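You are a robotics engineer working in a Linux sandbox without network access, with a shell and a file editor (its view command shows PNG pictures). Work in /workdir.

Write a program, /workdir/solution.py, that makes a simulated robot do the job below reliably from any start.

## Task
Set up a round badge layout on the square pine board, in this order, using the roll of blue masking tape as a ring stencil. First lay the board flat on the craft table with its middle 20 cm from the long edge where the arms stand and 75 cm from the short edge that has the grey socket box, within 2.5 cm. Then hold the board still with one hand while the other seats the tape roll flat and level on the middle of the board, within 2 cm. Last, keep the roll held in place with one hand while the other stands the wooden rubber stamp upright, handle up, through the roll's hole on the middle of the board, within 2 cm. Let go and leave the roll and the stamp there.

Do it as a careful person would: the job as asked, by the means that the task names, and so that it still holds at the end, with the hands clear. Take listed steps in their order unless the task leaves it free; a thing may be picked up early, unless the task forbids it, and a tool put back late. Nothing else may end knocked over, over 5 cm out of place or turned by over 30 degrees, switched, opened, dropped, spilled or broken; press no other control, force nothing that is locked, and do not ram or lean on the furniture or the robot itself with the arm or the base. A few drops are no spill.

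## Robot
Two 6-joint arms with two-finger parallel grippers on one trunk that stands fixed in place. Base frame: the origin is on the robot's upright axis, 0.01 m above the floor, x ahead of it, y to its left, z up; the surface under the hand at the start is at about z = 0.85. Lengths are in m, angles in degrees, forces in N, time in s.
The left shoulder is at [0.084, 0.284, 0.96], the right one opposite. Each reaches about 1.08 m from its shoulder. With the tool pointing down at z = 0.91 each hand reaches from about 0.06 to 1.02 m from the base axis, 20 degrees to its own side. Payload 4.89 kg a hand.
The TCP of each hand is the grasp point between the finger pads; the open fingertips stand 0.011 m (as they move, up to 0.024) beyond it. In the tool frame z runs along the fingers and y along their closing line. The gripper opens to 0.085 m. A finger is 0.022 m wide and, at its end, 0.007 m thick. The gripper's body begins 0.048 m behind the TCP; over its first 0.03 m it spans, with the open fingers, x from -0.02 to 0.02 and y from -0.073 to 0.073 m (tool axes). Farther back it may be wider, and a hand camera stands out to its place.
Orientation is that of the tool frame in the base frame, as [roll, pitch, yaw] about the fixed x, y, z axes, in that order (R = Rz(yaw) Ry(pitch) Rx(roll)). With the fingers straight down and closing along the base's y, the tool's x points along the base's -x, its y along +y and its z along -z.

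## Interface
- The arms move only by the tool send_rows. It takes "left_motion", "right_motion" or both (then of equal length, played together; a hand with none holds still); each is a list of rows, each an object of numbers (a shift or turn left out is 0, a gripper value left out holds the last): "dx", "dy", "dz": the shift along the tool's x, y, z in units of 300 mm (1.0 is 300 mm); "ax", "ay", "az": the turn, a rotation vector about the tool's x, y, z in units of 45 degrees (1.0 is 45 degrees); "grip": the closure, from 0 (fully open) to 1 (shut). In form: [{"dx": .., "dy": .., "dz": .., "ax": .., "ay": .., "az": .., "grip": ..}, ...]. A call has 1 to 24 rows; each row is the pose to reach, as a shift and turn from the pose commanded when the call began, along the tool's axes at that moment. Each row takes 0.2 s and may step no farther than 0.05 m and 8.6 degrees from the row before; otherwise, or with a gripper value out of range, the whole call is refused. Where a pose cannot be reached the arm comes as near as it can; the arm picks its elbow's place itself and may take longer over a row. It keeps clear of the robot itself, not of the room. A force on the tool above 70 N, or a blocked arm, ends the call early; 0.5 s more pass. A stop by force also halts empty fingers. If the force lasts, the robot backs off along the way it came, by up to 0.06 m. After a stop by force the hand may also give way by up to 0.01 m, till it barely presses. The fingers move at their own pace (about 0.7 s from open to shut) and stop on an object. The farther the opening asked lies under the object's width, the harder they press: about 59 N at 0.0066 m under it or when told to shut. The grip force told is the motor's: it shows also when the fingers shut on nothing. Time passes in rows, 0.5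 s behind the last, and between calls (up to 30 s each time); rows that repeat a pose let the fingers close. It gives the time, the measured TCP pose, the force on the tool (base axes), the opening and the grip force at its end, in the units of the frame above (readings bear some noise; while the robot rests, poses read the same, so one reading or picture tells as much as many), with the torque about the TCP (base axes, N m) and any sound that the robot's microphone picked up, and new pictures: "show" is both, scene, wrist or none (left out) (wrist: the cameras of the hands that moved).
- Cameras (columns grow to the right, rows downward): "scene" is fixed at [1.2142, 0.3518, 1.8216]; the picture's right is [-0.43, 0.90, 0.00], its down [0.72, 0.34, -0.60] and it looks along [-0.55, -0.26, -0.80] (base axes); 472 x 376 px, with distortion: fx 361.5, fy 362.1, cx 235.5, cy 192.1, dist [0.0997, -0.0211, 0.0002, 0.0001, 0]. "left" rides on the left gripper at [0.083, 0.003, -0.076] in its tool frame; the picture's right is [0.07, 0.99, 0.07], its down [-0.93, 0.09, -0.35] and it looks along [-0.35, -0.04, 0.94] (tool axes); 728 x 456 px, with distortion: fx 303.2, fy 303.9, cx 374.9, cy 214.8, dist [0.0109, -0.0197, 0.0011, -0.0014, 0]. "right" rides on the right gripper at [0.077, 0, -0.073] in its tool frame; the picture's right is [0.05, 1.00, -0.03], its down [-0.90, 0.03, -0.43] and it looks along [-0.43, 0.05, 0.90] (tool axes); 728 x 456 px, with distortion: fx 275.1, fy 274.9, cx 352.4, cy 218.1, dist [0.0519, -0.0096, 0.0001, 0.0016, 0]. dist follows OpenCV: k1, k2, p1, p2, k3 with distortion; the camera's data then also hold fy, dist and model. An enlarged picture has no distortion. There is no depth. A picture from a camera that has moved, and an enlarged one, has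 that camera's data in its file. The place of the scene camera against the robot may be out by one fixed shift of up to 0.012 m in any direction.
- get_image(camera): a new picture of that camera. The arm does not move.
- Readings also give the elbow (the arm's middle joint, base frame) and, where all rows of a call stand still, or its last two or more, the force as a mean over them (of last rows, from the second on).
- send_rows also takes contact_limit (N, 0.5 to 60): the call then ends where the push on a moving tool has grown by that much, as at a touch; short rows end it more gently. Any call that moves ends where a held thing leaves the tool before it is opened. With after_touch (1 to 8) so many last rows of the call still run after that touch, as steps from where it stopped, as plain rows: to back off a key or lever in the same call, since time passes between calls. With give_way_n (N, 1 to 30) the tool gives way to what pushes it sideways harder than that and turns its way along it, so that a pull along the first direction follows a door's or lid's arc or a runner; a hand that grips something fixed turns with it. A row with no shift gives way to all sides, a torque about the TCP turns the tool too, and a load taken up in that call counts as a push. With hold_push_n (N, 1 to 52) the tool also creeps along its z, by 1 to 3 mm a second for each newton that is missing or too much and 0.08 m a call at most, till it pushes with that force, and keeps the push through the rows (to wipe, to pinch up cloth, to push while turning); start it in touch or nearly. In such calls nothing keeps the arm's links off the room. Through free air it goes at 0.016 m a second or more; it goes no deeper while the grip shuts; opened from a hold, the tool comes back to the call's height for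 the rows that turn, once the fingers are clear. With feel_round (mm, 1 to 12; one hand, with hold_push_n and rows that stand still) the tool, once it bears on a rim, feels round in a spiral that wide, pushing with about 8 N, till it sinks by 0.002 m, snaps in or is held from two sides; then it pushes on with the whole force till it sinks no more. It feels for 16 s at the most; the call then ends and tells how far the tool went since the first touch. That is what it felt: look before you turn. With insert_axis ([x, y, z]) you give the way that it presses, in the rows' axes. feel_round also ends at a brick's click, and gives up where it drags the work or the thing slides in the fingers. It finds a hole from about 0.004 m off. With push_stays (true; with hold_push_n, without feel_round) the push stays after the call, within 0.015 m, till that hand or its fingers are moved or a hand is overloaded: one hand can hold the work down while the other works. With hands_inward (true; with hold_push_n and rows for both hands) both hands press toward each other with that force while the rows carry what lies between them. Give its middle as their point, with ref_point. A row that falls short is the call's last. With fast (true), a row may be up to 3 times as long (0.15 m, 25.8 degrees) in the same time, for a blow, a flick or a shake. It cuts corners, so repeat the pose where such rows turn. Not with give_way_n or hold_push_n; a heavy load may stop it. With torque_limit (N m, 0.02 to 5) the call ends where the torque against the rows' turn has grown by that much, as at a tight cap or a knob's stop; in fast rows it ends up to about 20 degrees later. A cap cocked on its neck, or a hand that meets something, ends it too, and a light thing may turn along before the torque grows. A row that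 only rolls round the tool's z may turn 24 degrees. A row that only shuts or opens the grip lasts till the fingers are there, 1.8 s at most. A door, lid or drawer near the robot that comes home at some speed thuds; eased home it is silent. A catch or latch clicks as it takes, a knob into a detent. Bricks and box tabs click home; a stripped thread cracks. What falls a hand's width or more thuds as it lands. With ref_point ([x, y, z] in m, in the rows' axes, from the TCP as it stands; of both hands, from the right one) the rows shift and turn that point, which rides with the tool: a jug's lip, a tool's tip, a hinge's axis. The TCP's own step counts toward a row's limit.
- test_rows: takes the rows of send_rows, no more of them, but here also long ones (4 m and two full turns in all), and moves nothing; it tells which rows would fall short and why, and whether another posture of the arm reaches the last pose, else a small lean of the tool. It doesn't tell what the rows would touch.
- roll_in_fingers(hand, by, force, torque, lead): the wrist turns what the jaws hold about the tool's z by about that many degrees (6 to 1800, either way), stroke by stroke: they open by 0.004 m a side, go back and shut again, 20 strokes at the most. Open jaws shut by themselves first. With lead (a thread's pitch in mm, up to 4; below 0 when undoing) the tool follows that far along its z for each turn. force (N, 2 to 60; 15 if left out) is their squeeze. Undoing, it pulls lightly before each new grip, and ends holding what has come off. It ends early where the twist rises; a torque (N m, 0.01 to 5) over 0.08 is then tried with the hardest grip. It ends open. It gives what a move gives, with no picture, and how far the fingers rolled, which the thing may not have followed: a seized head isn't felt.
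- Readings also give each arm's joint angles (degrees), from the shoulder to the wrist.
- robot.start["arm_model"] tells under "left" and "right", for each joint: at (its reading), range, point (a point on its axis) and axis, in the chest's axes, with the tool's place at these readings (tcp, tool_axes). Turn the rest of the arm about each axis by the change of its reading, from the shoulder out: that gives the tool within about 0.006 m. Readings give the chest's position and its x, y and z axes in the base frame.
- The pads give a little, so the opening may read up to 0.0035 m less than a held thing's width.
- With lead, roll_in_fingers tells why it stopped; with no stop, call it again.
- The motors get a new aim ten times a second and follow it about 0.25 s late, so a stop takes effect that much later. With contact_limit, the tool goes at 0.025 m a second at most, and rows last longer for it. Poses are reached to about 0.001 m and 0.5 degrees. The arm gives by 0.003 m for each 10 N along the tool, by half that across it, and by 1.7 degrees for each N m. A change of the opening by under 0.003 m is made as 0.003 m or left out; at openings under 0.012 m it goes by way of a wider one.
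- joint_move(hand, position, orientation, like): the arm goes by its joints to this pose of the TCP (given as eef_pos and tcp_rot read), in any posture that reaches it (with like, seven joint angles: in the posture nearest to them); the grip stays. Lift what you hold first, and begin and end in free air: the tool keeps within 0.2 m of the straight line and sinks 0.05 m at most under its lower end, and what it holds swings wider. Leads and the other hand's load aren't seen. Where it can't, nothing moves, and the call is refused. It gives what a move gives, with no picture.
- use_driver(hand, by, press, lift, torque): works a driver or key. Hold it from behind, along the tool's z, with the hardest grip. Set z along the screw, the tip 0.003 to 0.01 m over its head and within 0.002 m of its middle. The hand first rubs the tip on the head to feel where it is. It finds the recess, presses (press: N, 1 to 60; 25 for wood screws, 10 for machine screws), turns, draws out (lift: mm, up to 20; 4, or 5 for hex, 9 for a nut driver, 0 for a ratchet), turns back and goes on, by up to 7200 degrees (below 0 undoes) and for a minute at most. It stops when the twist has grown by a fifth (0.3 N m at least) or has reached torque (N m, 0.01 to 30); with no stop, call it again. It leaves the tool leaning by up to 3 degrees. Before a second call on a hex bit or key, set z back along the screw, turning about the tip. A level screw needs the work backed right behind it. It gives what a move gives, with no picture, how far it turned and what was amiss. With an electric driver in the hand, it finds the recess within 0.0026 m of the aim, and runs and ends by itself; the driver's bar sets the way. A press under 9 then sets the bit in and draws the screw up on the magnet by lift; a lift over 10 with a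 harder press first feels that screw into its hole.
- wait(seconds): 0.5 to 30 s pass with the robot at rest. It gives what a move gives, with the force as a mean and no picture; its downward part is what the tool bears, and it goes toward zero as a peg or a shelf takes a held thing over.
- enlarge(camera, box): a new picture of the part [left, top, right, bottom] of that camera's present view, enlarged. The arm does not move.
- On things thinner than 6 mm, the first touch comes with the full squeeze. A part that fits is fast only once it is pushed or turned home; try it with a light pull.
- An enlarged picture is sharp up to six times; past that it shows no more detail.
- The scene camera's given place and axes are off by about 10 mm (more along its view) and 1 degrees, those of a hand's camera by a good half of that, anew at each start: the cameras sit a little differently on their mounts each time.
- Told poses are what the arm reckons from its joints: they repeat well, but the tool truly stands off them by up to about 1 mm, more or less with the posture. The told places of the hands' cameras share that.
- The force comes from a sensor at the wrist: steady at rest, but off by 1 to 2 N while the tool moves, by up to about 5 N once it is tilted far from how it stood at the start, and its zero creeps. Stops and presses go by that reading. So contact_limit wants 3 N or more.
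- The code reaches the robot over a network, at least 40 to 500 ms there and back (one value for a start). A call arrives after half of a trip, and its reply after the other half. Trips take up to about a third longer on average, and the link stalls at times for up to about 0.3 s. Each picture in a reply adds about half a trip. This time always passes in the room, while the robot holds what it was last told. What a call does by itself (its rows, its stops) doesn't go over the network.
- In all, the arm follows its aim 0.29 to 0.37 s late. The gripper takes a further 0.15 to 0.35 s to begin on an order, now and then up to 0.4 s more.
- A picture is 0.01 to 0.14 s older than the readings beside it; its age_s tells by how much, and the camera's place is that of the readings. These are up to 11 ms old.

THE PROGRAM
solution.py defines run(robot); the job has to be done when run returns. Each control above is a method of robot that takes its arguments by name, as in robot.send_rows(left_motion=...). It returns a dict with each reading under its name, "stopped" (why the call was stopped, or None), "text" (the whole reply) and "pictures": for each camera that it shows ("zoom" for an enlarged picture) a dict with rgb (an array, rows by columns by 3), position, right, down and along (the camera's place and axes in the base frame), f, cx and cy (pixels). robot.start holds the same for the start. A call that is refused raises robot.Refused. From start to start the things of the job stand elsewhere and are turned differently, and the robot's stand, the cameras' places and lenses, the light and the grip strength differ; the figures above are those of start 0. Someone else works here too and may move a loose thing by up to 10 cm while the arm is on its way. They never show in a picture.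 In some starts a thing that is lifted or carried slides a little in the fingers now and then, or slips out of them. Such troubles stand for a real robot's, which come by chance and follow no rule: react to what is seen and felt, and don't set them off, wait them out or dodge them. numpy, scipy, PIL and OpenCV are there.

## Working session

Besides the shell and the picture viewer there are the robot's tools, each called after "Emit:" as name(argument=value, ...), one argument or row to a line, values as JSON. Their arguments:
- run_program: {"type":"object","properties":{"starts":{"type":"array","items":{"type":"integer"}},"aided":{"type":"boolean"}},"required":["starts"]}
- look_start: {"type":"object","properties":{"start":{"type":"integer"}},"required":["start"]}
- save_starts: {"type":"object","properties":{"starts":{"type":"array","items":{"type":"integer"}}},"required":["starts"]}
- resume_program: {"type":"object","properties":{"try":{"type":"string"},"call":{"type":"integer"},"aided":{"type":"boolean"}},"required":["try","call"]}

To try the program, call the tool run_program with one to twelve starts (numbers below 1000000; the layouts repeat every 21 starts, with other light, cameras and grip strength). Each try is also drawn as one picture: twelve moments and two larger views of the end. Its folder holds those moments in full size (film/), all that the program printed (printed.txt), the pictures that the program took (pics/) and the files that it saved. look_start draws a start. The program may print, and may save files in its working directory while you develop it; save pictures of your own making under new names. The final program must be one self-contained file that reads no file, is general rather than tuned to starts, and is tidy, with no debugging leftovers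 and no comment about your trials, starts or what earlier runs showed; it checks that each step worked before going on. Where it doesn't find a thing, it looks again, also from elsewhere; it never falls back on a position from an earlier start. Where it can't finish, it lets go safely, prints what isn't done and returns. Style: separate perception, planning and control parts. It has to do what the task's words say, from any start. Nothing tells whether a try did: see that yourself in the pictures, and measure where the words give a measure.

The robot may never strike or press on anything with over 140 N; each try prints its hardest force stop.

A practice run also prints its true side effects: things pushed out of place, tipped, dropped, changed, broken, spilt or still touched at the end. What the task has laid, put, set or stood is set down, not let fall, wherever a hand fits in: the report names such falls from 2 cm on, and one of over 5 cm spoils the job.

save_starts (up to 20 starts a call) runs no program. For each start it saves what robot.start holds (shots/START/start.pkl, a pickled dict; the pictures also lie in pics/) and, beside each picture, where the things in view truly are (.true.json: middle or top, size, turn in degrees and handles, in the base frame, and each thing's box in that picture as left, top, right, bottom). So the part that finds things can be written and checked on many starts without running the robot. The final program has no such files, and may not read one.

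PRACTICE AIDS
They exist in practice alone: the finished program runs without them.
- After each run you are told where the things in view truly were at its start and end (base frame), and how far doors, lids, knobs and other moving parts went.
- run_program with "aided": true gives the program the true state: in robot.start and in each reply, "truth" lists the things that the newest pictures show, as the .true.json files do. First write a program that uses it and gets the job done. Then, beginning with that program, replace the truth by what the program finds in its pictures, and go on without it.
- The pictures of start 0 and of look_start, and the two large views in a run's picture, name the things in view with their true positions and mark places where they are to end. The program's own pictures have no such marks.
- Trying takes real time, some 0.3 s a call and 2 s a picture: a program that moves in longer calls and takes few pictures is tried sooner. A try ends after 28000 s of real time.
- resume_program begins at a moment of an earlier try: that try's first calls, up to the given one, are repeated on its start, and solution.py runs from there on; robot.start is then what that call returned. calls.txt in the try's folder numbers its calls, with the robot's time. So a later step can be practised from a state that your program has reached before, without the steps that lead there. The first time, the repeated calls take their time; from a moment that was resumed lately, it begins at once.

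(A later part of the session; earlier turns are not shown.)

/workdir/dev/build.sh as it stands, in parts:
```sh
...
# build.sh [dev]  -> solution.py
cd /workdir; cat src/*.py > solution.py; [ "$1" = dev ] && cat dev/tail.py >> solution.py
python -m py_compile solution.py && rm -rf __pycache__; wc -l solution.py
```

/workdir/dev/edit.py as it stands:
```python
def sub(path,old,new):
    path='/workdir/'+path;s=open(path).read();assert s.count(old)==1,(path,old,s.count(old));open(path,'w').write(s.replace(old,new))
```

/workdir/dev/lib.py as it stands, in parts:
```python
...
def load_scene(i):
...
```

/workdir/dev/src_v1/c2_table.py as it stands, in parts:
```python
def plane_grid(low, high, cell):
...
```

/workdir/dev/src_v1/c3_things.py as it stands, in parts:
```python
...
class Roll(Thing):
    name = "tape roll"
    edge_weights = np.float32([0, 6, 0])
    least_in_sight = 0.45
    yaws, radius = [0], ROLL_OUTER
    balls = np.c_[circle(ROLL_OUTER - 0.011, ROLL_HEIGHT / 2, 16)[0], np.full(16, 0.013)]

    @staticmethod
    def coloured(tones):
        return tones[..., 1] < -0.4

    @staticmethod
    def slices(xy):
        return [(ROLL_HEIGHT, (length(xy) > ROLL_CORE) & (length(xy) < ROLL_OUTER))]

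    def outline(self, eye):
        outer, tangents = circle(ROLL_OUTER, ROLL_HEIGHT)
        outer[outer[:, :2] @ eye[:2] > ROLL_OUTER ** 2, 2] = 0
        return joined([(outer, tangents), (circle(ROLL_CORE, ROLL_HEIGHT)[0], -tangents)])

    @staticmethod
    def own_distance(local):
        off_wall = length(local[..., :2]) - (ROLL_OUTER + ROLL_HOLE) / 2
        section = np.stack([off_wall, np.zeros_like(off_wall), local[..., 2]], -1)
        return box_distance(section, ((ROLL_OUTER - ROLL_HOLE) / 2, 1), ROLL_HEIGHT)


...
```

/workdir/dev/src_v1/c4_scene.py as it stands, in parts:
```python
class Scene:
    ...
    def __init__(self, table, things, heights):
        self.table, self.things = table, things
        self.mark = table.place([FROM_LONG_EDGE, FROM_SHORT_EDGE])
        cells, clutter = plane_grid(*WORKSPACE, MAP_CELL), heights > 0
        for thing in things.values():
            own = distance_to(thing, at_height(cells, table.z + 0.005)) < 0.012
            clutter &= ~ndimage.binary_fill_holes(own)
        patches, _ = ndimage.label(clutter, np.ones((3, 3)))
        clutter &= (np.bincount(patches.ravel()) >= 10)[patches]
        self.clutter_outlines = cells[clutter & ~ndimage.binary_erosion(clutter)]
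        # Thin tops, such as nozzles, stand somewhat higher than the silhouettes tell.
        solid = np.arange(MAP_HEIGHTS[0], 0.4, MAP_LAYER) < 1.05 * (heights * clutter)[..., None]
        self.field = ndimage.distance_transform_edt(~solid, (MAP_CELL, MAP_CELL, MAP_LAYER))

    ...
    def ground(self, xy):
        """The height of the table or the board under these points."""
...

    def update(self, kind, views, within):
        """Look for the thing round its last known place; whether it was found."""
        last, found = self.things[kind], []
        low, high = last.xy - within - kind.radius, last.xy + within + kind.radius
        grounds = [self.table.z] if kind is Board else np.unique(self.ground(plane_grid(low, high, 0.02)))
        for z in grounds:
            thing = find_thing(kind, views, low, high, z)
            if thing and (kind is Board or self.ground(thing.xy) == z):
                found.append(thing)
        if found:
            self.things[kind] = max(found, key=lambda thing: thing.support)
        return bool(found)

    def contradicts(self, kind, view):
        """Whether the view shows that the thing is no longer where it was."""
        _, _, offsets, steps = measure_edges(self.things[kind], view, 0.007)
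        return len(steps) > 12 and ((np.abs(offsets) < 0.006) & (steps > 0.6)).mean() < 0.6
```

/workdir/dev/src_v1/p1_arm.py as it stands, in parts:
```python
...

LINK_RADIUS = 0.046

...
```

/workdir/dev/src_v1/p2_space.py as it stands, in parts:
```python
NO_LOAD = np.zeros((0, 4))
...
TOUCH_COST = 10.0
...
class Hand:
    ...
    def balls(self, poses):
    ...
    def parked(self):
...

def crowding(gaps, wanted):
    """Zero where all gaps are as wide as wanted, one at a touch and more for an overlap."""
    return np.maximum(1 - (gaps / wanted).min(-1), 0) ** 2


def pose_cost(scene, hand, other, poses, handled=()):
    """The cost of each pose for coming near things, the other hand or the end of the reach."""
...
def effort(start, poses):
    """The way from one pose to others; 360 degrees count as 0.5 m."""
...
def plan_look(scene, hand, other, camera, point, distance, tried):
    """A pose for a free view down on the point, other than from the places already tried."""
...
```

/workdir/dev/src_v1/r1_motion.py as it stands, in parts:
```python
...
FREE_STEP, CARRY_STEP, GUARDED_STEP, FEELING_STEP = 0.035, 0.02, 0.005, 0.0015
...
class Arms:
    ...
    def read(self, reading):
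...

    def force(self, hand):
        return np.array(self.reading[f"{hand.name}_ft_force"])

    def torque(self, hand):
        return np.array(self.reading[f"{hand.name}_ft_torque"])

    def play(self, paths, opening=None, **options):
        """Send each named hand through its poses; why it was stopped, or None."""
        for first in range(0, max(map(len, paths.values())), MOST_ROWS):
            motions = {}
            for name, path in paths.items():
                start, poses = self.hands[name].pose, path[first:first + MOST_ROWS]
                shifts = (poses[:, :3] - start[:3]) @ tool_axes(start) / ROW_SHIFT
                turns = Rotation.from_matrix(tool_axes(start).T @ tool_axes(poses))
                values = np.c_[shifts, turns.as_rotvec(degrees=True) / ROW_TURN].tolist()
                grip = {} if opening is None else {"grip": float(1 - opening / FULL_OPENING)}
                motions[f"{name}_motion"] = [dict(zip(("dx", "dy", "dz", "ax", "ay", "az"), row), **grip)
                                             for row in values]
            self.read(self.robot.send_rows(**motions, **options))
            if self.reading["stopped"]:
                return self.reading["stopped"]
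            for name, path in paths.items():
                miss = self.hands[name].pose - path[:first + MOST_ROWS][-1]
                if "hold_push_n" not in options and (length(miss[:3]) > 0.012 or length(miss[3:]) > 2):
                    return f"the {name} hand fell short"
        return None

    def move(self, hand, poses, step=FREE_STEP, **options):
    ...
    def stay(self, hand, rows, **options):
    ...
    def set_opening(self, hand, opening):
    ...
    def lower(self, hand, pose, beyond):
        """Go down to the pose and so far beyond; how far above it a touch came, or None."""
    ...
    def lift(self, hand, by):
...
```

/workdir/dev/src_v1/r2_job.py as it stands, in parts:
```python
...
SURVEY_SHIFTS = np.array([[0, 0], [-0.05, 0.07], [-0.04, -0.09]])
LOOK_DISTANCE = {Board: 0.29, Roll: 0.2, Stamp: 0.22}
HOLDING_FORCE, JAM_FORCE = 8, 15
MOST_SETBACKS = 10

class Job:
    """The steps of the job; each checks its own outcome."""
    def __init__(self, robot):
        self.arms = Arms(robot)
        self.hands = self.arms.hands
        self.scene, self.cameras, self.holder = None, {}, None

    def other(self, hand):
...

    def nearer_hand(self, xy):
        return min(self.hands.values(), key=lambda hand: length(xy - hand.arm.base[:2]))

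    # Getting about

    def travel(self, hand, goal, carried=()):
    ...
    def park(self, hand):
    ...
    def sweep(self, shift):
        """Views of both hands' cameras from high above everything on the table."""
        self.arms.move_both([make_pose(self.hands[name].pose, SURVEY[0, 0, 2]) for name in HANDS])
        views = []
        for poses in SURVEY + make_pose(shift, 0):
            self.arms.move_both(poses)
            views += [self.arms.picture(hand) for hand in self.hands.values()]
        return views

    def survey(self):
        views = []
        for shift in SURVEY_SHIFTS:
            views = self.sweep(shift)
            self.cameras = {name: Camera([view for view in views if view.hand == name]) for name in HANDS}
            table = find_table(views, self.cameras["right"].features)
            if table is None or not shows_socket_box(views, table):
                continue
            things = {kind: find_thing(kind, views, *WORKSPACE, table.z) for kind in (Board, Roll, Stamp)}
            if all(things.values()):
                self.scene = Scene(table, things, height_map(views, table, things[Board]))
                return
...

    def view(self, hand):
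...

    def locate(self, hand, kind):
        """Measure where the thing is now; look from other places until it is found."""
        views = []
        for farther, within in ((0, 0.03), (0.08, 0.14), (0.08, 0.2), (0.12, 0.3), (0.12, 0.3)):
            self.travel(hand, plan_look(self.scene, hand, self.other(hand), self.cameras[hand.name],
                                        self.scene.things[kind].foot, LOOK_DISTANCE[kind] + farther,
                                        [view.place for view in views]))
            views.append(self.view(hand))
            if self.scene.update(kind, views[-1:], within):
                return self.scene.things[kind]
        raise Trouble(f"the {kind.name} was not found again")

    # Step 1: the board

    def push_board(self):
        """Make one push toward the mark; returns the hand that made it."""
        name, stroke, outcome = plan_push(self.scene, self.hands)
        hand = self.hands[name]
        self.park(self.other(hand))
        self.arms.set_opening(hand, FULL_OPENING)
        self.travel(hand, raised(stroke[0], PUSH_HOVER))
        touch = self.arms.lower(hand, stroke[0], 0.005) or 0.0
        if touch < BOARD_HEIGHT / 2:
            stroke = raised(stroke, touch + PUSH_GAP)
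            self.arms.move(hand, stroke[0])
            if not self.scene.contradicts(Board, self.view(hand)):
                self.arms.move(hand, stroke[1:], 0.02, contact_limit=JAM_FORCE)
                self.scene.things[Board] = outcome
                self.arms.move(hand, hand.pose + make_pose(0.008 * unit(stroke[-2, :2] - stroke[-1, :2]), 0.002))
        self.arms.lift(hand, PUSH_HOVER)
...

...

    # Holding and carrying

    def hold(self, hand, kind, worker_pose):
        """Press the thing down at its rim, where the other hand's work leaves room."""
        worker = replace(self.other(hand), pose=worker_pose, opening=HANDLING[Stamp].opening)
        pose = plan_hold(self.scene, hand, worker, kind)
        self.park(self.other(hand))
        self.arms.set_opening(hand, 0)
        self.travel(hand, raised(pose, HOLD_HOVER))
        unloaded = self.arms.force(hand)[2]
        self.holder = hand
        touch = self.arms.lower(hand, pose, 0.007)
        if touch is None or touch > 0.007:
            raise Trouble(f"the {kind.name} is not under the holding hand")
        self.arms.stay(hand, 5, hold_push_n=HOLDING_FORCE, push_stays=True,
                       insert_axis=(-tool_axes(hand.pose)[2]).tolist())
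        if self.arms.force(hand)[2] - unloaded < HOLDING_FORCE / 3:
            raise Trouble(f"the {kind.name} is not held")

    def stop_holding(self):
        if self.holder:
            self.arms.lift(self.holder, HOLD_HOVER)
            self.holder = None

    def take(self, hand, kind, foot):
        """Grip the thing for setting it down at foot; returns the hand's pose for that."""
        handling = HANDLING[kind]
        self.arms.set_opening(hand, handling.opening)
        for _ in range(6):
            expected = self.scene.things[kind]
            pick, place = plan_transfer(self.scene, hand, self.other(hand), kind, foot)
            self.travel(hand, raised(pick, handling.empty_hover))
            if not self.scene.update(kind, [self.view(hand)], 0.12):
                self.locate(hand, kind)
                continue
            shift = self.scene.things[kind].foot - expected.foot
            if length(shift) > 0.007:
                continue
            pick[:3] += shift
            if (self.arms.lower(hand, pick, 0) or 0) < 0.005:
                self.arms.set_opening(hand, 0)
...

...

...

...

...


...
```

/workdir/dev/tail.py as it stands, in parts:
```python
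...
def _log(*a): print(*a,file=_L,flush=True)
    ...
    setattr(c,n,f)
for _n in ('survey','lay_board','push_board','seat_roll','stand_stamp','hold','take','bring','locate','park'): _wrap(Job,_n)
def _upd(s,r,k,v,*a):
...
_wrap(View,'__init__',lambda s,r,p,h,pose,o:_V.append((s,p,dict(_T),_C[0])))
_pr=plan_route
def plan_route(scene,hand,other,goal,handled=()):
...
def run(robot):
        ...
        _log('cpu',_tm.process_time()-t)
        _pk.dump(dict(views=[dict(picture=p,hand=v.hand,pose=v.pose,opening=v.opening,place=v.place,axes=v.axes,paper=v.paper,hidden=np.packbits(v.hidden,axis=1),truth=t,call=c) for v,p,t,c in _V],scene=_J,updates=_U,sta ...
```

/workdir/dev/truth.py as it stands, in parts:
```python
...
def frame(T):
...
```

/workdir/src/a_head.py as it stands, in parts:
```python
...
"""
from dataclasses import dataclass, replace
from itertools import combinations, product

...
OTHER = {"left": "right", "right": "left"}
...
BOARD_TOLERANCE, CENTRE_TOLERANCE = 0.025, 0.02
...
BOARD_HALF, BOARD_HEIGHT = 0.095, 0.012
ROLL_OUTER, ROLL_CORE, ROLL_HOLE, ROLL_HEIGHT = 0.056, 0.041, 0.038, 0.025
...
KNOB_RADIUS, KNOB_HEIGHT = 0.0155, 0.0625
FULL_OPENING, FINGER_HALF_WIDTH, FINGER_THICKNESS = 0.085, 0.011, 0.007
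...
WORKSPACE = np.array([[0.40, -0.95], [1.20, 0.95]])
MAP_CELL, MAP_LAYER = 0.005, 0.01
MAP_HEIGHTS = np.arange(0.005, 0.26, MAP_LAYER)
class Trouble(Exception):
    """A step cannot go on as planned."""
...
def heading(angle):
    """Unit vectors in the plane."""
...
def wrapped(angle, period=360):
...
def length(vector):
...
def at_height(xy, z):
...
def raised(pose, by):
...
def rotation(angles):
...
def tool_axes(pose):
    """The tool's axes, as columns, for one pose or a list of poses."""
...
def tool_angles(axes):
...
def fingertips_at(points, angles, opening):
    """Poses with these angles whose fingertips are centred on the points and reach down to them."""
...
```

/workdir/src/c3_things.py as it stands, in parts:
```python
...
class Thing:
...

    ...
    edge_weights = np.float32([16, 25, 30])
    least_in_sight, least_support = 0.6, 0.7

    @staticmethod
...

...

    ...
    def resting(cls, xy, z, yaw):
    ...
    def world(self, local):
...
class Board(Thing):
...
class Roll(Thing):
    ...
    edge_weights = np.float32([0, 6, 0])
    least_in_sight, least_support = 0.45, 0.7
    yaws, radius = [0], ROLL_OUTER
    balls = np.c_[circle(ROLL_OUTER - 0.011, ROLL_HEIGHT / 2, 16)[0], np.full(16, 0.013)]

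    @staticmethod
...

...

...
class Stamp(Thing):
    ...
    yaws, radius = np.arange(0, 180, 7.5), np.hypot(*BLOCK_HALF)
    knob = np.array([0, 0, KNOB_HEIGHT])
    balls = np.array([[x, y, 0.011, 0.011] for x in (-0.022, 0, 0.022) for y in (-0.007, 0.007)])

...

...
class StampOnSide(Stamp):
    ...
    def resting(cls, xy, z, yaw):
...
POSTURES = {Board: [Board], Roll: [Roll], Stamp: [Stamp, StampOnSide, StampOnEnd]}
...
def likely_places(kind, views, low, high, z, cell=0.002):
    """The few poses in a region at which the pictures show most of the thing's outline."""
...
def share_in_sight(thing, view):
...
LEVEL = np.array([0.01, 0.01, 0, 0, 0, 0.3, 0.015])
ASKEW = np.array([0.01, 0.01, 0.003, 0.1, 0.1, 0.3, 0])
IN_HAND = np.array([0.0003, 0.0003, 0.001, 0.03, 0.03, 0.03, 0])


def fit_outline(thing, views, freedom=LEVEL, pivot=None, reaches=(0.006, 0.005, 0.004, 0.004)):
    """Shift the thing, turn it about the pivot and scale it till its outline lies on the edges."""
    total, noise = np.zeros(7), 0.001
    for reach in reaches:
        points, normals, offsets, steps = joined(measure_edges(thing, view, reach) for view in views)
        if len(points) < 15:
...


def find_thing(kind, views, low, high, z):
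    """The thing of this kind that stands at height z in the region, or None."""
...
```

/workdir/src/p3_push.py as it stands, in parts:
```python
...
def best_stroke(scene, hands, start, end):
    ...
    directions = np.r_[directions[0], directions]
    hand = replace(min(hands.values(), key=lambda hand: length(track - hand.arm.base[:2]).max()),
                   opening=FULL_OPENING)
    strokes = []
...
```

View /workdir/view/a.png

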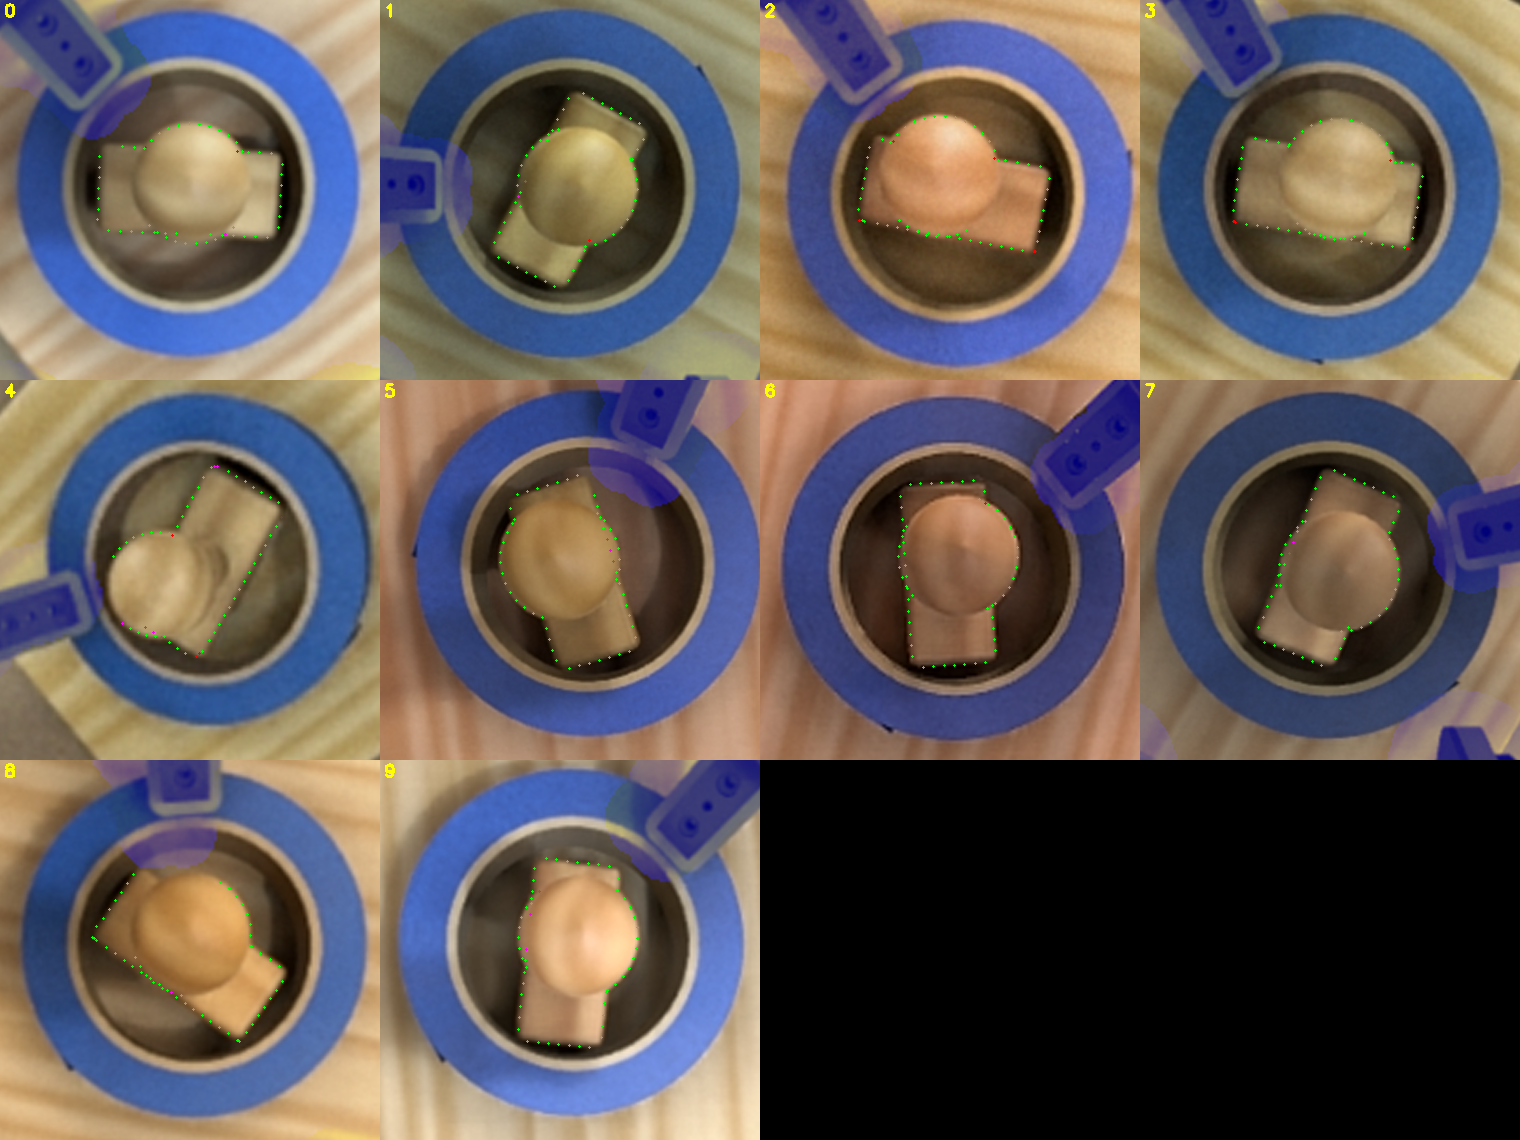

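```bash
cd /workdir && python - <<'EOF'
import sys;sys.path.insert(0,'dev')
from edit import sub
p='src/c3_things.py'
sub(p,'least_in_sight, least_support = 0.6, 0.7\n','least_in_sight, least_support = 0.6, 0.75\n')
sub(p,'    least_in_sight, least_support = 0.45, 0.7\n','    least_in_sight = 0.45\n')
sub(p,'''IN_HAND = np.array([0.0003, 0.0003, 0.001, 0.03, 0.03, 0.03, 0])


def fit_outline(thing, views, freedom=LEVEL, pivot=None, reaches=(0.006, 0.005, 0.004, 0.004)):''','''IN_HAND = np.array([0.0003, 0.0003, 0.001, 0.03, 0.03, 0.03, 0])


def fit_outline(thing, views, freedom=LEVEL, first_reach=0.006, pivot=None):''')
sub(p,'''    for reach in reaches:
''','''    for reach in np.geomspace(first_reach, 0.0035, round(first_reach / 0.0015)):
''')
s=open(p).read();s=s[:s.index('def find_thing')]+'''def confirmed(guess, views):
    """The guess fitted to the nearest views that show it, or None if they don't bear it out."""
    views = [view for view in views if share_in_sight(guess, view) > guess.least_in_sight]
    views = sorted(views, key=lambda view: length(view.place[:2] - guess.xy))[:3]
    if not views:
        return None
    fits = sorted((fit_outline(guess, [view]) for view in views), key=lambda fit: fit.support)
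    if min(fits[-1].support, fits[len(fits) // 2].support + 0.15) > guess.least_support:
        return fits[-1]
    if len(views) > 1 and not isinstance(guess, Board):
        fit = fit_outline(guess, views, ASKEW, 0.014)
        if fit.support > guess.least_support:
            return fit
    return None


def best_confirmed(guesses, views):
    fits = filter(None, (confirmed(guess, views) for guess in guesses))
    return max(fits, key=lambda fit: fit.support, default=None)


'''
open(p,'w').write(s)
p='src/c4_scene.py'
s=open(p).read();i=s.index('    def update');j=s.index('    def contradicts')
s=s[:i]+'''    def in_place(self, kind):
        """Whether the thing is where the task wants it, with a margin for errors of sight."""
        thing = self.things[kind]
        if kind is Board:
            return length(thing.xy - self.mark) < 0.7 * BOARD_TOLERANCE
        return thing.tilt < 4 and length(thing.foot - self.board_middle) < 0.6 * CENTRE_TOLERANCE

    def update(self, kind, views, within):
        """Look for the thing round its last known place; whether it was found."""
        last, guesses = self.things[kind], []
        for posture in POSTURES[kind]:
            region = np.clip(last.xy + np.c_[[-1, 1]] * (within + posture.radius), *WORKSPACE)
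            if kind is Board:
                guesses += likely_places(posture, views, *region, self.table.z)
                continue
            for z in np.unique(self.ground(plane_grid(*region, 0.02))):
                guesses += [guess for guess in likely_places(posture, views, *region, z)
                            if self.ground(guess.xy) == z]
        found = best_confirmed([*guesses, last], views)
        self.things[kind] = found or last
        return found is not None

'''+s[j:]
s=s.replace('''        # Thin tops, such as nozzles, stand somewhat higher than the silhouettes tell.
        solid = np.arange(MAP_HEIGHTS[0], 0.4, MAP_LAYER) < 1.05 * (heights * clutter)[..., None]
''','''        # A tall thing may be a bottle, with a nozzle too thin to show in the silhouettes.
        tops = heights * clutter + 0.035 * ndimage.binary_erosion(heights > 0.145)
        solid = np.arange(MAP_HEIGHTS[0], 0.42, MAP_LAYER) < tops[..., None]
''')
open(p,'w').write(s)
EOF
cat > src/p4_grip.py <<'EOF'
@dataclass
class Handling:
    """How a thing is taken: the opening before, its width in the grip, the heights to come from."""
    opening: float
    width: float
    empty_hover: float
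    loaded_hover: float


HANDLING = {Roll: Handling(0.046, ROLL_OUTER - ROLL_HOLE, 0.075, 0.03),
            Stamp: Handling(0.058, 2 * KNOB_RADIUS, 0.065, ROLL_HEIGHT + 0.018)}
GRIP_YAWS = np.arange(-200, 201, 10)
GRIP_PITCHES, FALLEN_GRIP_PITCHES = range(-40, 41, 10), (-80, -70, -60, -50, -40, 50, 60, 70, 80)
HOLD_HOVER = 0.045


@dataclass
class Grasp:
    """A thing in a hand: how it stood when the hand had this pose."""
    thing: Thing
    pose: np.ndarray

    def thing_at(self, pose):
        turn = tool_axes(pose) @ tool_axes(self.pose).T
        foot = pose[:3] + turn @ (self.thing.foot - self.pose[:3])
        return replace(self.thing, foot=foot, axes=turn @ self.thing.axes)

    def load(self):
        """Balls round the thing, in the tool frame."""
        centres = self.thing.world(self.thing.balls[:, :3])
        return np.c_[(centres - self.pose[:3]) @ tool_axes(self.pose), self.thing.balls[:, 3]]

    def set_down_pose(self, foot, yaw):
        """The pose with this yaw in which the thing stands level at foot."""
        own_yaw, pitch, roll = tool_angles(self.thing.axes.T @ tool_axes(self.pose))
        offset = rotation([yaw - own_yaw, 0, 0]) @ self.thing.axes.T @ (self.pose[:3] - self.thing.foot)
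        return np.r_[foot + offset, yaw, pitch, roll]


def grip_poses(thing, pitch):
    """Poses, pitched so much against the thing, that hold the stamp's knob or the roll's wall."""
    angles = np.array([[yaw - round(thing.yaw, -1), pitch, 0] for yaw in GRIP_YAWS], float)
    along = tool_axes(np.c_[angles, angles])[:, :, 2]
    if isinstance(thing, Stamp):
        own = np.c_[Stamp.knob - 0.006 * along, angles]
    else:
        to_wall = (ROLL_OUTER + ROLL_HOLE) / 2 * heading(angles[:, 0] + 90)
        tips = [at_height(side * to_wall + 0.01 * along[:, :2], 0.003) for side in (1, -1)]
        own = np.vstack([fingertips_at(points, angles, HANDLING[Roll].width) for points in tips])
    poses = np.c_[thing.world(own[:, :3]), tool_angles(thing.axes @ tool_axes(own))]
    yaws = np.resize(GRIP_YAWS, len(poses))
    poses[:, 3] = yaws + wrapped(poses[:, 3] - yaws)
    return poses


def plan_transfers(scene, hand, other, kind, foot):
    """Ways to take the thing and set it down level at foot, best first: cost, pick and place."""
    thing, handling = scene.things[kind], HANDLING[kind]
    hand = replace(hand, opening=handling.opening)

    def costs(poses, handled):
        both = np.vstack([poses, raised(poses, handling.empty_hover)])
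        return (pose_cost(scene, hand, other, both, handled).reshape(2, -1).max(0)
                + (length(poses[:, 4:]) / 60) ** 2)

    ways = []
    for pitch in GRIP_PITCHES if thing.tilt < 50 else FALLEN_GRIP_PITCHES:
        picks, places = grip_poses(thing, pitch), grip_poses(kind(foot, np.eye(3), thing.scale), pitch)
        just_clear = at_height(picks[:, :2], scene.ground(picks[:, :2]) + 0.002)
        too_low = fingertips_at(just_clear, picks[:, 3:], handling.width)[:, 2] - picks[:, 2]
        too_low = np.maximum(too_low, 0)
        picks[:, 2] += too_low
        taking = costs(picks, (Table, kind)) + 0.3 * effort(hand.pose, picks) + (too_low / 0.006) ** 4
        if kind is Stamp:
            # The fingers centre the block along their closing line; its length needs that most.
            taking += (tool_axes(picks)[:, :, 1] @ thing.axes[:, 1]) ** 2
        setting = costs(places, (Table, Roll, kind)) + 5 * length(places[:, :3] - hand.arm.base)
        side = np.arange(len(picks)) // len(GRIP_YAWS)
        total = taking[:, None] + setting + np.abs(picks[:, None, 3] - places[:, 3]) / 300
        total[side[:, None] != side] = np.inf
        ways += zip(total.min(0), picks[total.argmin(0)], places)
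    return sorted((way for way in ways if way[0] < 3 * TOUCH_COST), key=lambda way: way[0])


def hold_poses(thing):
    """Poses in which the shut fingertips bear on the thing's rim and lean away from its middle."""
    poses = []
    for yaw, lean, side in product(range(-195, 196, 15), (12, 22, 32, 42), (1, -1)):
        outward = heading(yaw - 90 * side - thing.yaw)
        if isinstance(thing, Board):
            to_rim = min((BOARD_HALF - 0.018) / np.abs(outward).max(), 0.1)
            point = at_height(to_rim * outward, BOARD_HEIGHT)
        else:
            point = at_height((ROLL_OUTER - 0.011) * outward, ROLL_HEIGHT)
        poses.append([*thing.world(point), yaw, 0, side * lean])
    return fingertips_at(*np.hsplit(np.array(poses), 2), 0)


def plan_teamwork(scene, hands, kind, held, foot):
    """The hand that brings a thing to foot, the one that holds the thing there, and its pose."""
    poses, best, least = hold_poses(scene.things[held]), None, 4 * TOUCH_COST
    both = np.vstack([poses, raised(poses, HOLD_HOVER)])
    for worker, holder in permutations(hands.values()):
        for cost, _, place in plan_transfers(scene, worker, holder.parked(), kind, foot)[:60]:
            if cost >= least:
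                break
            at_work = replace(worker, pose=place, opening=HANDLING[kind].opening)
            holding = pose_cost(scene, replace(holder, opening=0), at_work, both, (Table, held))
            totals = (cost + holding.reshape(2, -1).max(0) + (poses[:, 5] / 60) ** 2
                      + 0.5 * effort(holder.pose, poses))
            if totals.min() < least:
                best, least = (worker, holder, poses[totals.argmin()]), totals.min()
    if best is None:
        raise Trouble(f"there is no room for the hands at the {kind.name} and the {held.name}")
    return best


EOF
python - <<'EOF'
import sys;sys.path.insert(0,'dev')
from edit import sub
sub('src/a_head.py','from dataclasses import dataclass, replace\nfrom itertools import combinations, product','from contextlib import contextmanager, suppress\nfrom dataclasses import dataclass, replace\nfrom itertools import combinations, permutations, product')
sub('src/p1_arm.py','LINK_RADIUS = 0.046','LINK_RADIUS = 0.05')
p='src/r1_motion.py'
sub(p,'''    def torque(self, hand):
        return np.array(self.reading[f"{hand.name}_ft_torque"])

''','')
sub(p,'''    def force(self, hand):
        return np.array(self.reading[f"{hand.name}_ft_force"])
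''','''    def upward_force(self, hand):
        return self.reading[f"{hand.name}_ft_force"][2]
''')
sub(p,'''            self.read(self.robot.send_rows(**motions, **options))
''','''            try:
                self.read(self.robot.send_rows(**motions, **options))
            except self.robot.Refused as refusal:
                raise Trouble(f"a move was refused: {refusal}") from refusal
''')
p='src/r2_job.py'
sub(p,'MOST_SETBACKS = 10','MOST_ROUNDS = 10')
sub(p,'''        self.scene, self.cameras, self.holder = None, {}, None
''','''        self.scene, self.cameras = None, {}
        self.steps = {Board: self.lay_board, Roll: self.seat_roll, Stamp: self.stand_stamp}
        self.done = set()
''')
sub(p,'''    def nearer_hand(self, xy):
        return min(self.hands.values(), key=lambda hand: length(xy - hand.arm.base[:2]))

''','')
sub(p,'''        views = []
        for shift in SURVEY_SHIFTS:''','''        for shift in SURVEY_SHIFTS:''')
sub(p,'''            things = {kind: find_thing(kind, views, *WORKSPACE, table.z) for kind in (Board, Roll, Stamp)}
''','''            things = {kind: best_confirmed(likely_places(kind, views, *WORKSPACE, table.z), views)
                      for kind in self.steps}
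''')
s=open(p).read();i=s.index('    def locate');j=s.index('    # Step 1');k=s.index('    # Holding and carrying')
s=s[:i]+'''    def locate(self, hand, kind):
        """Measure where the thing is now; look from other places until it is found."""
        views = []
        for farther, within in ((0, 0.04), (0.08, 0.14), (0.08, 0.2), (0.12, 0.3), (0.12, 0.3)):
            self.travel(hand, plan_look(self.scene, hand, self.other(hand), self.cameras[hand.name],
                                        self.scene.things[kind].foot, LOOK_DISTANCE[kind] + farther,
                                        [view.place for view in views]))
            views.append(self.view(hand))
            if (self.scene.update(kind, views[-1:], within)
                    or len(views) > 1 and self.scene.update(kind, views, within)):
                return self.scene.things[kind]
        raise Trouble(f"the {kind.name} was not found again")

    def check(self, hand, kind):
        self.locate(hand, kind)
        if not self.scene.in_place(kind):
            raise Trouble(f"the {kind.name} is not in its place")

    def review(self):
        """With the hands clear, see where all things are and which steps still hold."""
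        for kind in self.steps:
            xy = self.scene.things[kind].xy
            hand = min(self.hands.values(), key=lambda hand: length(xy - hand.arm.base[:2]))
            self.park(self.other(hand))
            self.locate(hand, kind)
            if not self.scene.in_place(kind):
                self.done.discard(kind)

'''+s[j:k]+'''    # Holding and carrying

    @contextmanager
    def holding(self, hand, kind, pose):
        """Keep the thing pressed down at its rim, with shut fingers in this pose."""
        self.park(self.other(hand))
        self.arms.set_opening(hand, 0)
        self.travel(hand, raised(pose, HOLD_HOVER))
        least_force = self.arms.upward_force(hand) + HOLDING_FORCE / 3
        try:
            touch = self.arms.lower(hand, pose, 0.007)
            if touch is None or touch > 0.007 or self.scene.contradicts(kind, self.view(hand)):
                raise Trouble(f"the {kind.name} is not under the holding hand")
            self.arms.stay(hand, 5, hold_push_n=HOLDING_FORCE, push_stays=True,
                           insert_axis=(-tool_axes(hand.pose)[2]).tolist())
            if self.arms.upward_force(hand) < least_force:
                raise Trouble(f"the {kind.name} is not held")
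            yield
            if self.arms.upward_force(hand) < least_force:
                raise Trouble(f"the hold on the {kind.name} was lost")
        finally:
            self.arms.lift(hand, 0.025)

    def take(self, hand, kind, foot):
        """Grip the thing; returns the grasp and the yaw with which to set it down at foot."""
        handling = HANDLING[kind]
        self.arms.set_opening(hand, handling.opening)
        for _ in range(6):
            expected = self.scene.things[kind]
            ways = plan_transfers(self.scene, hand, self.other(hand), kind, foot)
            if not ways:
                break
            _, pick, place = ways[0]
            self.travel(hand, raised(pick, handling.empty_hover))
            if not self.scene.update(kind, [self.view(hand)], 0.12):
                self.locate(hand, kind)
                continue
            thing = self.scene.things[kind]
            if length(thing.foot - expected.foot) > 0.007:
                continue
            pick[:3] += thing.world(kind.grip_centre) - expected.world(kind.grip_centre)
            touch = self.arms.lower(hand, pick, 0) or 0.0
            if touch < BOARD_HEIGHT and not self.scene.contradicts(kind, self.view(hand)):
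                if touch:
                    self.arms.lift(hand, 0.003)
                self.arms.set_opening(hand, 0)
                if abs(hand.opening - handling.width) < 0.007:
                    return Grasp(thing, hand.pose), place[3]
                self.arms.set_opening(hand, handling.opening)
            self.arms.move(hand, raised(pick, handling.empty_hover), CARRY_STEP)
        raise Trouble(f"the {kind.name} could not be gripped")

    def sight_grasp(self, hand, grasp):
        """The grasp as both hands' cameras show it now: things slide in the fingers."""
        expected, pads = grasp.thing_at(hand.pose), hand.pose[:3] + 0.008 * tool_axes(hand.pose)[:, 2]
        views = [self.view(each) for each in self.hands.values()]
        fits = [fit_outline(expected, views, IN_HAND, reach, pads) for reach in (0.005, 0.012, 0.025)]
        best = max(fits, key=lambda fit: fit.support)
        return Grasp(best, hand.pose) if best.support > 0.6 else grasp

    def set_down(self, hand, kind, grasp, foot, yaw):
        """Carry the gripped thing over foot and lower it till it bears there."""
        handling = HANDLING[kind]

        def check_grip():
            if hand.opening < handling.width / 2:
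                raise Trouble(f"the {kind.name} slipped out of the fingers")

        def hover():
            check_grip()
            hand.load = grasp.load()
            self.travel(hand, raised(grasp.set_down_pose(foot, yaw), handling.loaded_hover), (kind,))
            check_grip()

        for _ in range(3):
            self.arms.lift(hand, 0.03)
            hover()
            grasp = self.sight_grasp(hand, grasp)
            hover()
            touch = self.arms.lower(hand, grasp.set_down_pose(foot, yaw), 0.012)
            check_grip()
            if touch is not None and touch < 0.01:
                return
        raise Trouble(f"the {kind.name} does not come down on the board")

    def bring(self, hand, kind, foot):
        """Fetch the thing, set it down at foot, or else where it was, and let go of it."""
        handling = HANDLING[kind]
        grasp, yaw = self.take(hand, kind, foot)
        try:
            self.set_down(hand, kind, grasp, foot, yaw)
        except Trouble:
            if hand.opening > handling.width / 2:
                with suppress(Trouble):
                    self.travel(hand, raised(grasp.pose, handling.loaded_hover), (kind,))
                self.arms.lower(hand, raised(hand.pose, grasp.pose[2] - hand.pose[2]), 0.02)
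            raise
        finally:
            thing = grasp.thing_at(hand.pose)
            self.scene.things[kind] = kind.resting(thing.xy, self.scene.ground(thing.xy), thing.yaw)
            self.arms.set_opening(hand, handling.opening)
            hand.load = NO_LOAD
            self.arms.lift(hand, handling.empty_hover)

    # Steps 2 and 3: the roll and the stamp

    def seat_roll(self):
        middle = self.scene.board_middle
        worker, holder, pose = plan_teamwork(self.scene, self.hands, Roll, Board, middle)
        with self.holding(holder, Board, pose):
            self.bring(worker, Roll, middle)
            self.check(worker, Roll)

    def stand_stamp(self):
        hole = self.scene.things[Roll].foot
        worker, holder, pose = plan_teamwork(self.scene, self.hands, Stamp, Roll, hole)
        with self.holding(holder, Roll, pose):
            self.check(worker, Roll)
            self.bring(worker, Stamp, self.scene.things[Roll].foot)
            self.check(worker, Stamp)

    # The whole job

    def undone(self):
        return [kind for kind in self.steps if kind not in self.done]

    def work(self):
        """Do the steps in their order; after a setback and at the end, review them all."""
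        self.survey()
        for round_number in range(MOST_ROUNDS):
            try:
                if round_number:
                    self.review()
                    if not self.undone():
                        return
                for kind in self.undone():
                    self.steps[kind]()
                    self.done.add(kind)
            except Trouble as trouble:
                print(f"Setback: {trouble}.")
        raise Trouble("there were too many setbacks")

    def withdraw(self):
        if self.scene:
            for hand in sorted(self.hands.values(), key=lambda hand: -hand.pose[2]):
                with suppress(Trouble):
                    self.park(hand)


def run(robot):
    job = Job(robot)
    try:
        job.work()
        print("Done: the board is on its mark, with the tape roll and the stamp on its middle.")
    except Trouble as trouble:
        missing = ", ".join(f"placing the {kind.name}" for kind in job.undone())
        print(f"Not done: {missing or 'the last check'}, because {trouble}.")
    job.withdraw()
'''
open(p,'w').write(s)
sub('src/c3_things.py','''    yaws, radius = [0], ROLL_OUTER
''','''    yaws, radius = [0], ROLL_OUTER
    grip_centre = np.array([0, 0, ROLL_HEIGHT / 2])
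''')
sub('src/c3_things.py','    knob = np.array([0, 0, KNOB_HEIGHT])','    knob = grip_centre = np.array([0, 0, KNOB_HEIGHT])')
p='dev/tail.py'
sub(p,"'hold','take','bring','locate','park')","'holding','take','set_down','review','locate','park')")
sub(p,"_pr=plan_route",'''_sg=Job.sight_grasp
def _sight(s,hand,grasp):
    e=grasp.thing_at(hand.pose);g=_sg(s,hand,grasp);k=Roll if isinstance(e,Roll) else Stamp
    if 'truth' in s.arms.robot.start: s.arms.robot.get_image(camera='scene')
    q=g.thing_at(hand.pose);t=_T.get(_N[k]);m=[0,0,.0125 if k is Roll else .039]
    _G.append((len(_V)-2,k.__name__,e.__dict__.copy(),hand.name,hand.pose,t,_C[0]))
    _log(f'INHAND v{len(_V)-2} {k.name} used {g is not grasp} q{q.support:.2f} shift {((q.foot-e.foot)*1000).round(1)} tilt {q.tilt:.1f}',f"err {((q.world(m)-t['centre'])*1000).round(1)} blind {((e.world(m)-t['centre'])*1000).round(1)} truetilt {t.get('tilt')} age {_C[0]-t['call']}" if t else '')
    return g
Job.sight_grasp=_sight;_G=[]
_pr=plan_route''')
sub(p,"updates=_U,","updates=_U,grasps=_G,")
EOF
dev/build.sh dev
cat > dev/t_team.py <<'EOF'
from lib import *
for i in map(int,sys.argv[1:]):
    sc,hands=load_scene(i);b=sc.things[Board];sc.things[Board]=Board.resting(sc.mark,sc.table.z,b.yaw);m=sc.board_middle;s=f'{i}:'
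    for kind,held in ((Roll,Board),(Stamp,Roll)):
        t=time.time();w,h,pose=plan_teamwork(sc,hands,kind,held,m);t=time.time()-t
        hh=replace(h,pose=pose,opening=0);c,pick,place=plan_transfers(sc,w,hh,kind,m)[0]
        ww=replace(w,pose=place,opening=HANDLING[kind].opening)
        s+=f" | {t:.1f}s {w.name[0]} hold {pose[3:].round()} c{pose_cost(sc,hh,ww,pose,(Table,held))[0]:.1f} pick {pick[3:5].round()} c{pose_cost(sc,ww,hh,pick,(Table,kind))[0]:.1f} place {place[3:5].round()} c{pose_cost(sc,ww,hh,place,(Table,Roll,kind))[0]:.1f}"
        sc.things[kind]=kind.resting(m[:2],m[2],0)
    print(' '.join(s.split()).replace('. ',' ').replace('.]',']'))
EOF
cd dev && (python t_team.py 0 1 2 3 4 5 6 7 8 9 10 11 12 14 > o1 2>&1 & python t_team.py 15 17 19 20 28 37 39 42 43 53 55 71 88 > o2 2>&1; wait); cat o1 o2
```

```text
1664 solution.py
Traceback (most recent call last):
  File "/workdir/dev/t_team.py", line 6, in <module>
    hh=replace(h,pose=pose,opening=0);c,pick,place=plan_transfers(sc,w,hh,kind,m)[0]
                                                   ~~~~~~~~~~~~~~~~~~~~~~~~~~~~~~^^^
IndexError: list index out of range
15: | 1.2s r hold [-45 0 -12] c0.0 pick [-50 0] c0.0 place [-50 0] c0.0 | 0.9s r hold [-30 0 -42] c0.0 pick [ 10 -20] c0.0 place [ 30 -20] c0.0
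17: | 1.0s r hold [ 15 0 -12] c0.0 pick [-30 0] c0.0 place [-30 0] c0.0 | 0.8s r hold [-15 0 -42] c0.0 pick [ 22 -20] c0.0 place [ 40 -20] c0.0
19: | 1.2s r hold [ 0 0 -12] c0.0 pick [-40 0] c0.0 place [-40 0] c0.0 | 0.8s r hold [-15 0 -42] c0.0 pick [ 17 -20] c0.0 place [ 40 -20] c0.0
20: | 1.9s l hold [45 0 12] c0.0 pick [-30 -30] c0.0 place [-60 -30] c0.0 | 0.8s r hold [-30 0 -42] c0.0 pick [ 0 -20] c0.0 place [ 30 -20] c0.0
28: | 1.0s r hold [ 15 0 -12] c0.0 pick [-30 10] c0.0 place [-30 10] c0.0 | 0.8s r hold [-15 0 -42] c0.0 pick [ 4 -20] c0.0 place [ 50 -20] c0.0
37: | 1.6s r hold [-45 0 -12] c0.0 pick [-50 0] c0.0 place [-50 0] c0.0 | 1.6s l hold [30 0 42] c0.0 pick [-12 -20] c0.0 place [-30 -20] c0.0
39: | 1.6s r hold [ 30 0 -12] c0.0 pick [140 0] c0.0 place [140 0] c0.0 | 0.8s r hold [-30 0 -42] c0.1 pick [ 7 -10] c0.0 place [ 20 -10] c0.1
Traceback (most recent call last):
  File "/workdir/dev/t_team.py", line 6, in <module>
    hh=replace(h,pose=pose,opening=0);c,pick,place=plan_transfers(sc,w,hh,kind,m)[0]
                                                   ~~~~~~~~~~~~~~~~~~~~~~~~~~~~~~^^^
IndexError: list index out of range
```

```bash
cd /workdir && python - <<'EOF'
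import sys;sys.path.insert(0,'dev')
from edit import sub
p='src/p4_grip.py'
s=open(p).read();s=s[:s.index('def plan_teamwork')]+'''def plan_teamwork(scene, hands, kind, held, foot):
    """The hand that brings a thing to foot, the hand that holds the one there, and its pose."""
    poses, best, least = hold_poses(scene.things[held]), None, 4 * TOUCH_COST
    both = np.vstack([poses, raised(poses, HOLD_HOVER)])
    nearer = nearer_hand(hands, scene.things[kind].xy)
    for worker, crossing in ((nearer, 0), (hands[OTHER[nearer.name]], TOUCH_COST / 2)):
        holder = hands[OTHER[worker.name]]
        for cost, *ends in plan_transfers(scene, worker, holder.parked(), kind, foot)[:40]:
            if crossing + cost >= least:
                break
            at_work = [replace(worker, pose=end, opening=HANDLING[kind].opening) for end in ends]
            holding = [pose_cost(scene, replace(holder, opening=0), other, both, (Table, held))
                       for other in at_work]
            totals = (crossing + cost + np.reshape(holding, (4, -1)).max(0)
                      + (poses[:, 5] / 60) ** 2 + 0.5 * effort(holder.pose, poses))
            if totals.min() < least:
                best, least = (worker, holder, poses[totals.argmin()]), totals.min()
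    if best is None:
        raise Trouble(f"there is no room for the hands at the {kind.name} and the {held.name}")
    return best


'''
open(p,'w').write(s)
sub('src/p2_space.py','def crowding(','''def nearer_hand(hands, points):
    return min(hands.values(), key=lambda hand: np.max(length(points - hand.arm.base[:2])))


def crowding(''')
sub('src/p3_push.py','''    hand = replace(min(hands.values(), key=lambda hand: length(track - hand.arm.base[:2]).max()),
                   opening=FULL_OPENING)''','''    hand = replace(nearer_hand(hands, track), opening=FULL_OPENING)''')
sub('src/r2_job.py','''            xy = self.scene.things[kind].xy
            hand = min(self.hands.values(), key=lambda hand: length(xy - hand.arm.base[:2]))
''','''            hand = nearer_hand(self.hands, self.scene.things[kind].xy)
''')
EOF
dev/build.sh dev; cd dev && (python t_team.py 0 1 2 3 4 5 6 7 8 9 10 11 12 14 > o1 2>&1 & python t_team.py 15 17 19 20 28 37 39 42 43 53 55 71 88 > o2 2>&1; wait); cat o1 o2 | grep -E 'c([1-9]|0\.[3-9])| l |Error'
```

```text
1669 solution.py
3: | 1.3s r hold [-45 0 -12] c0.0 pick [-50 0] c0.0 place [-50 0] c0.0 | 1.0s r hold [-90 0 42] c1.9 pick [ 3 10] c0.0 place [-50 10] c1.9
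```

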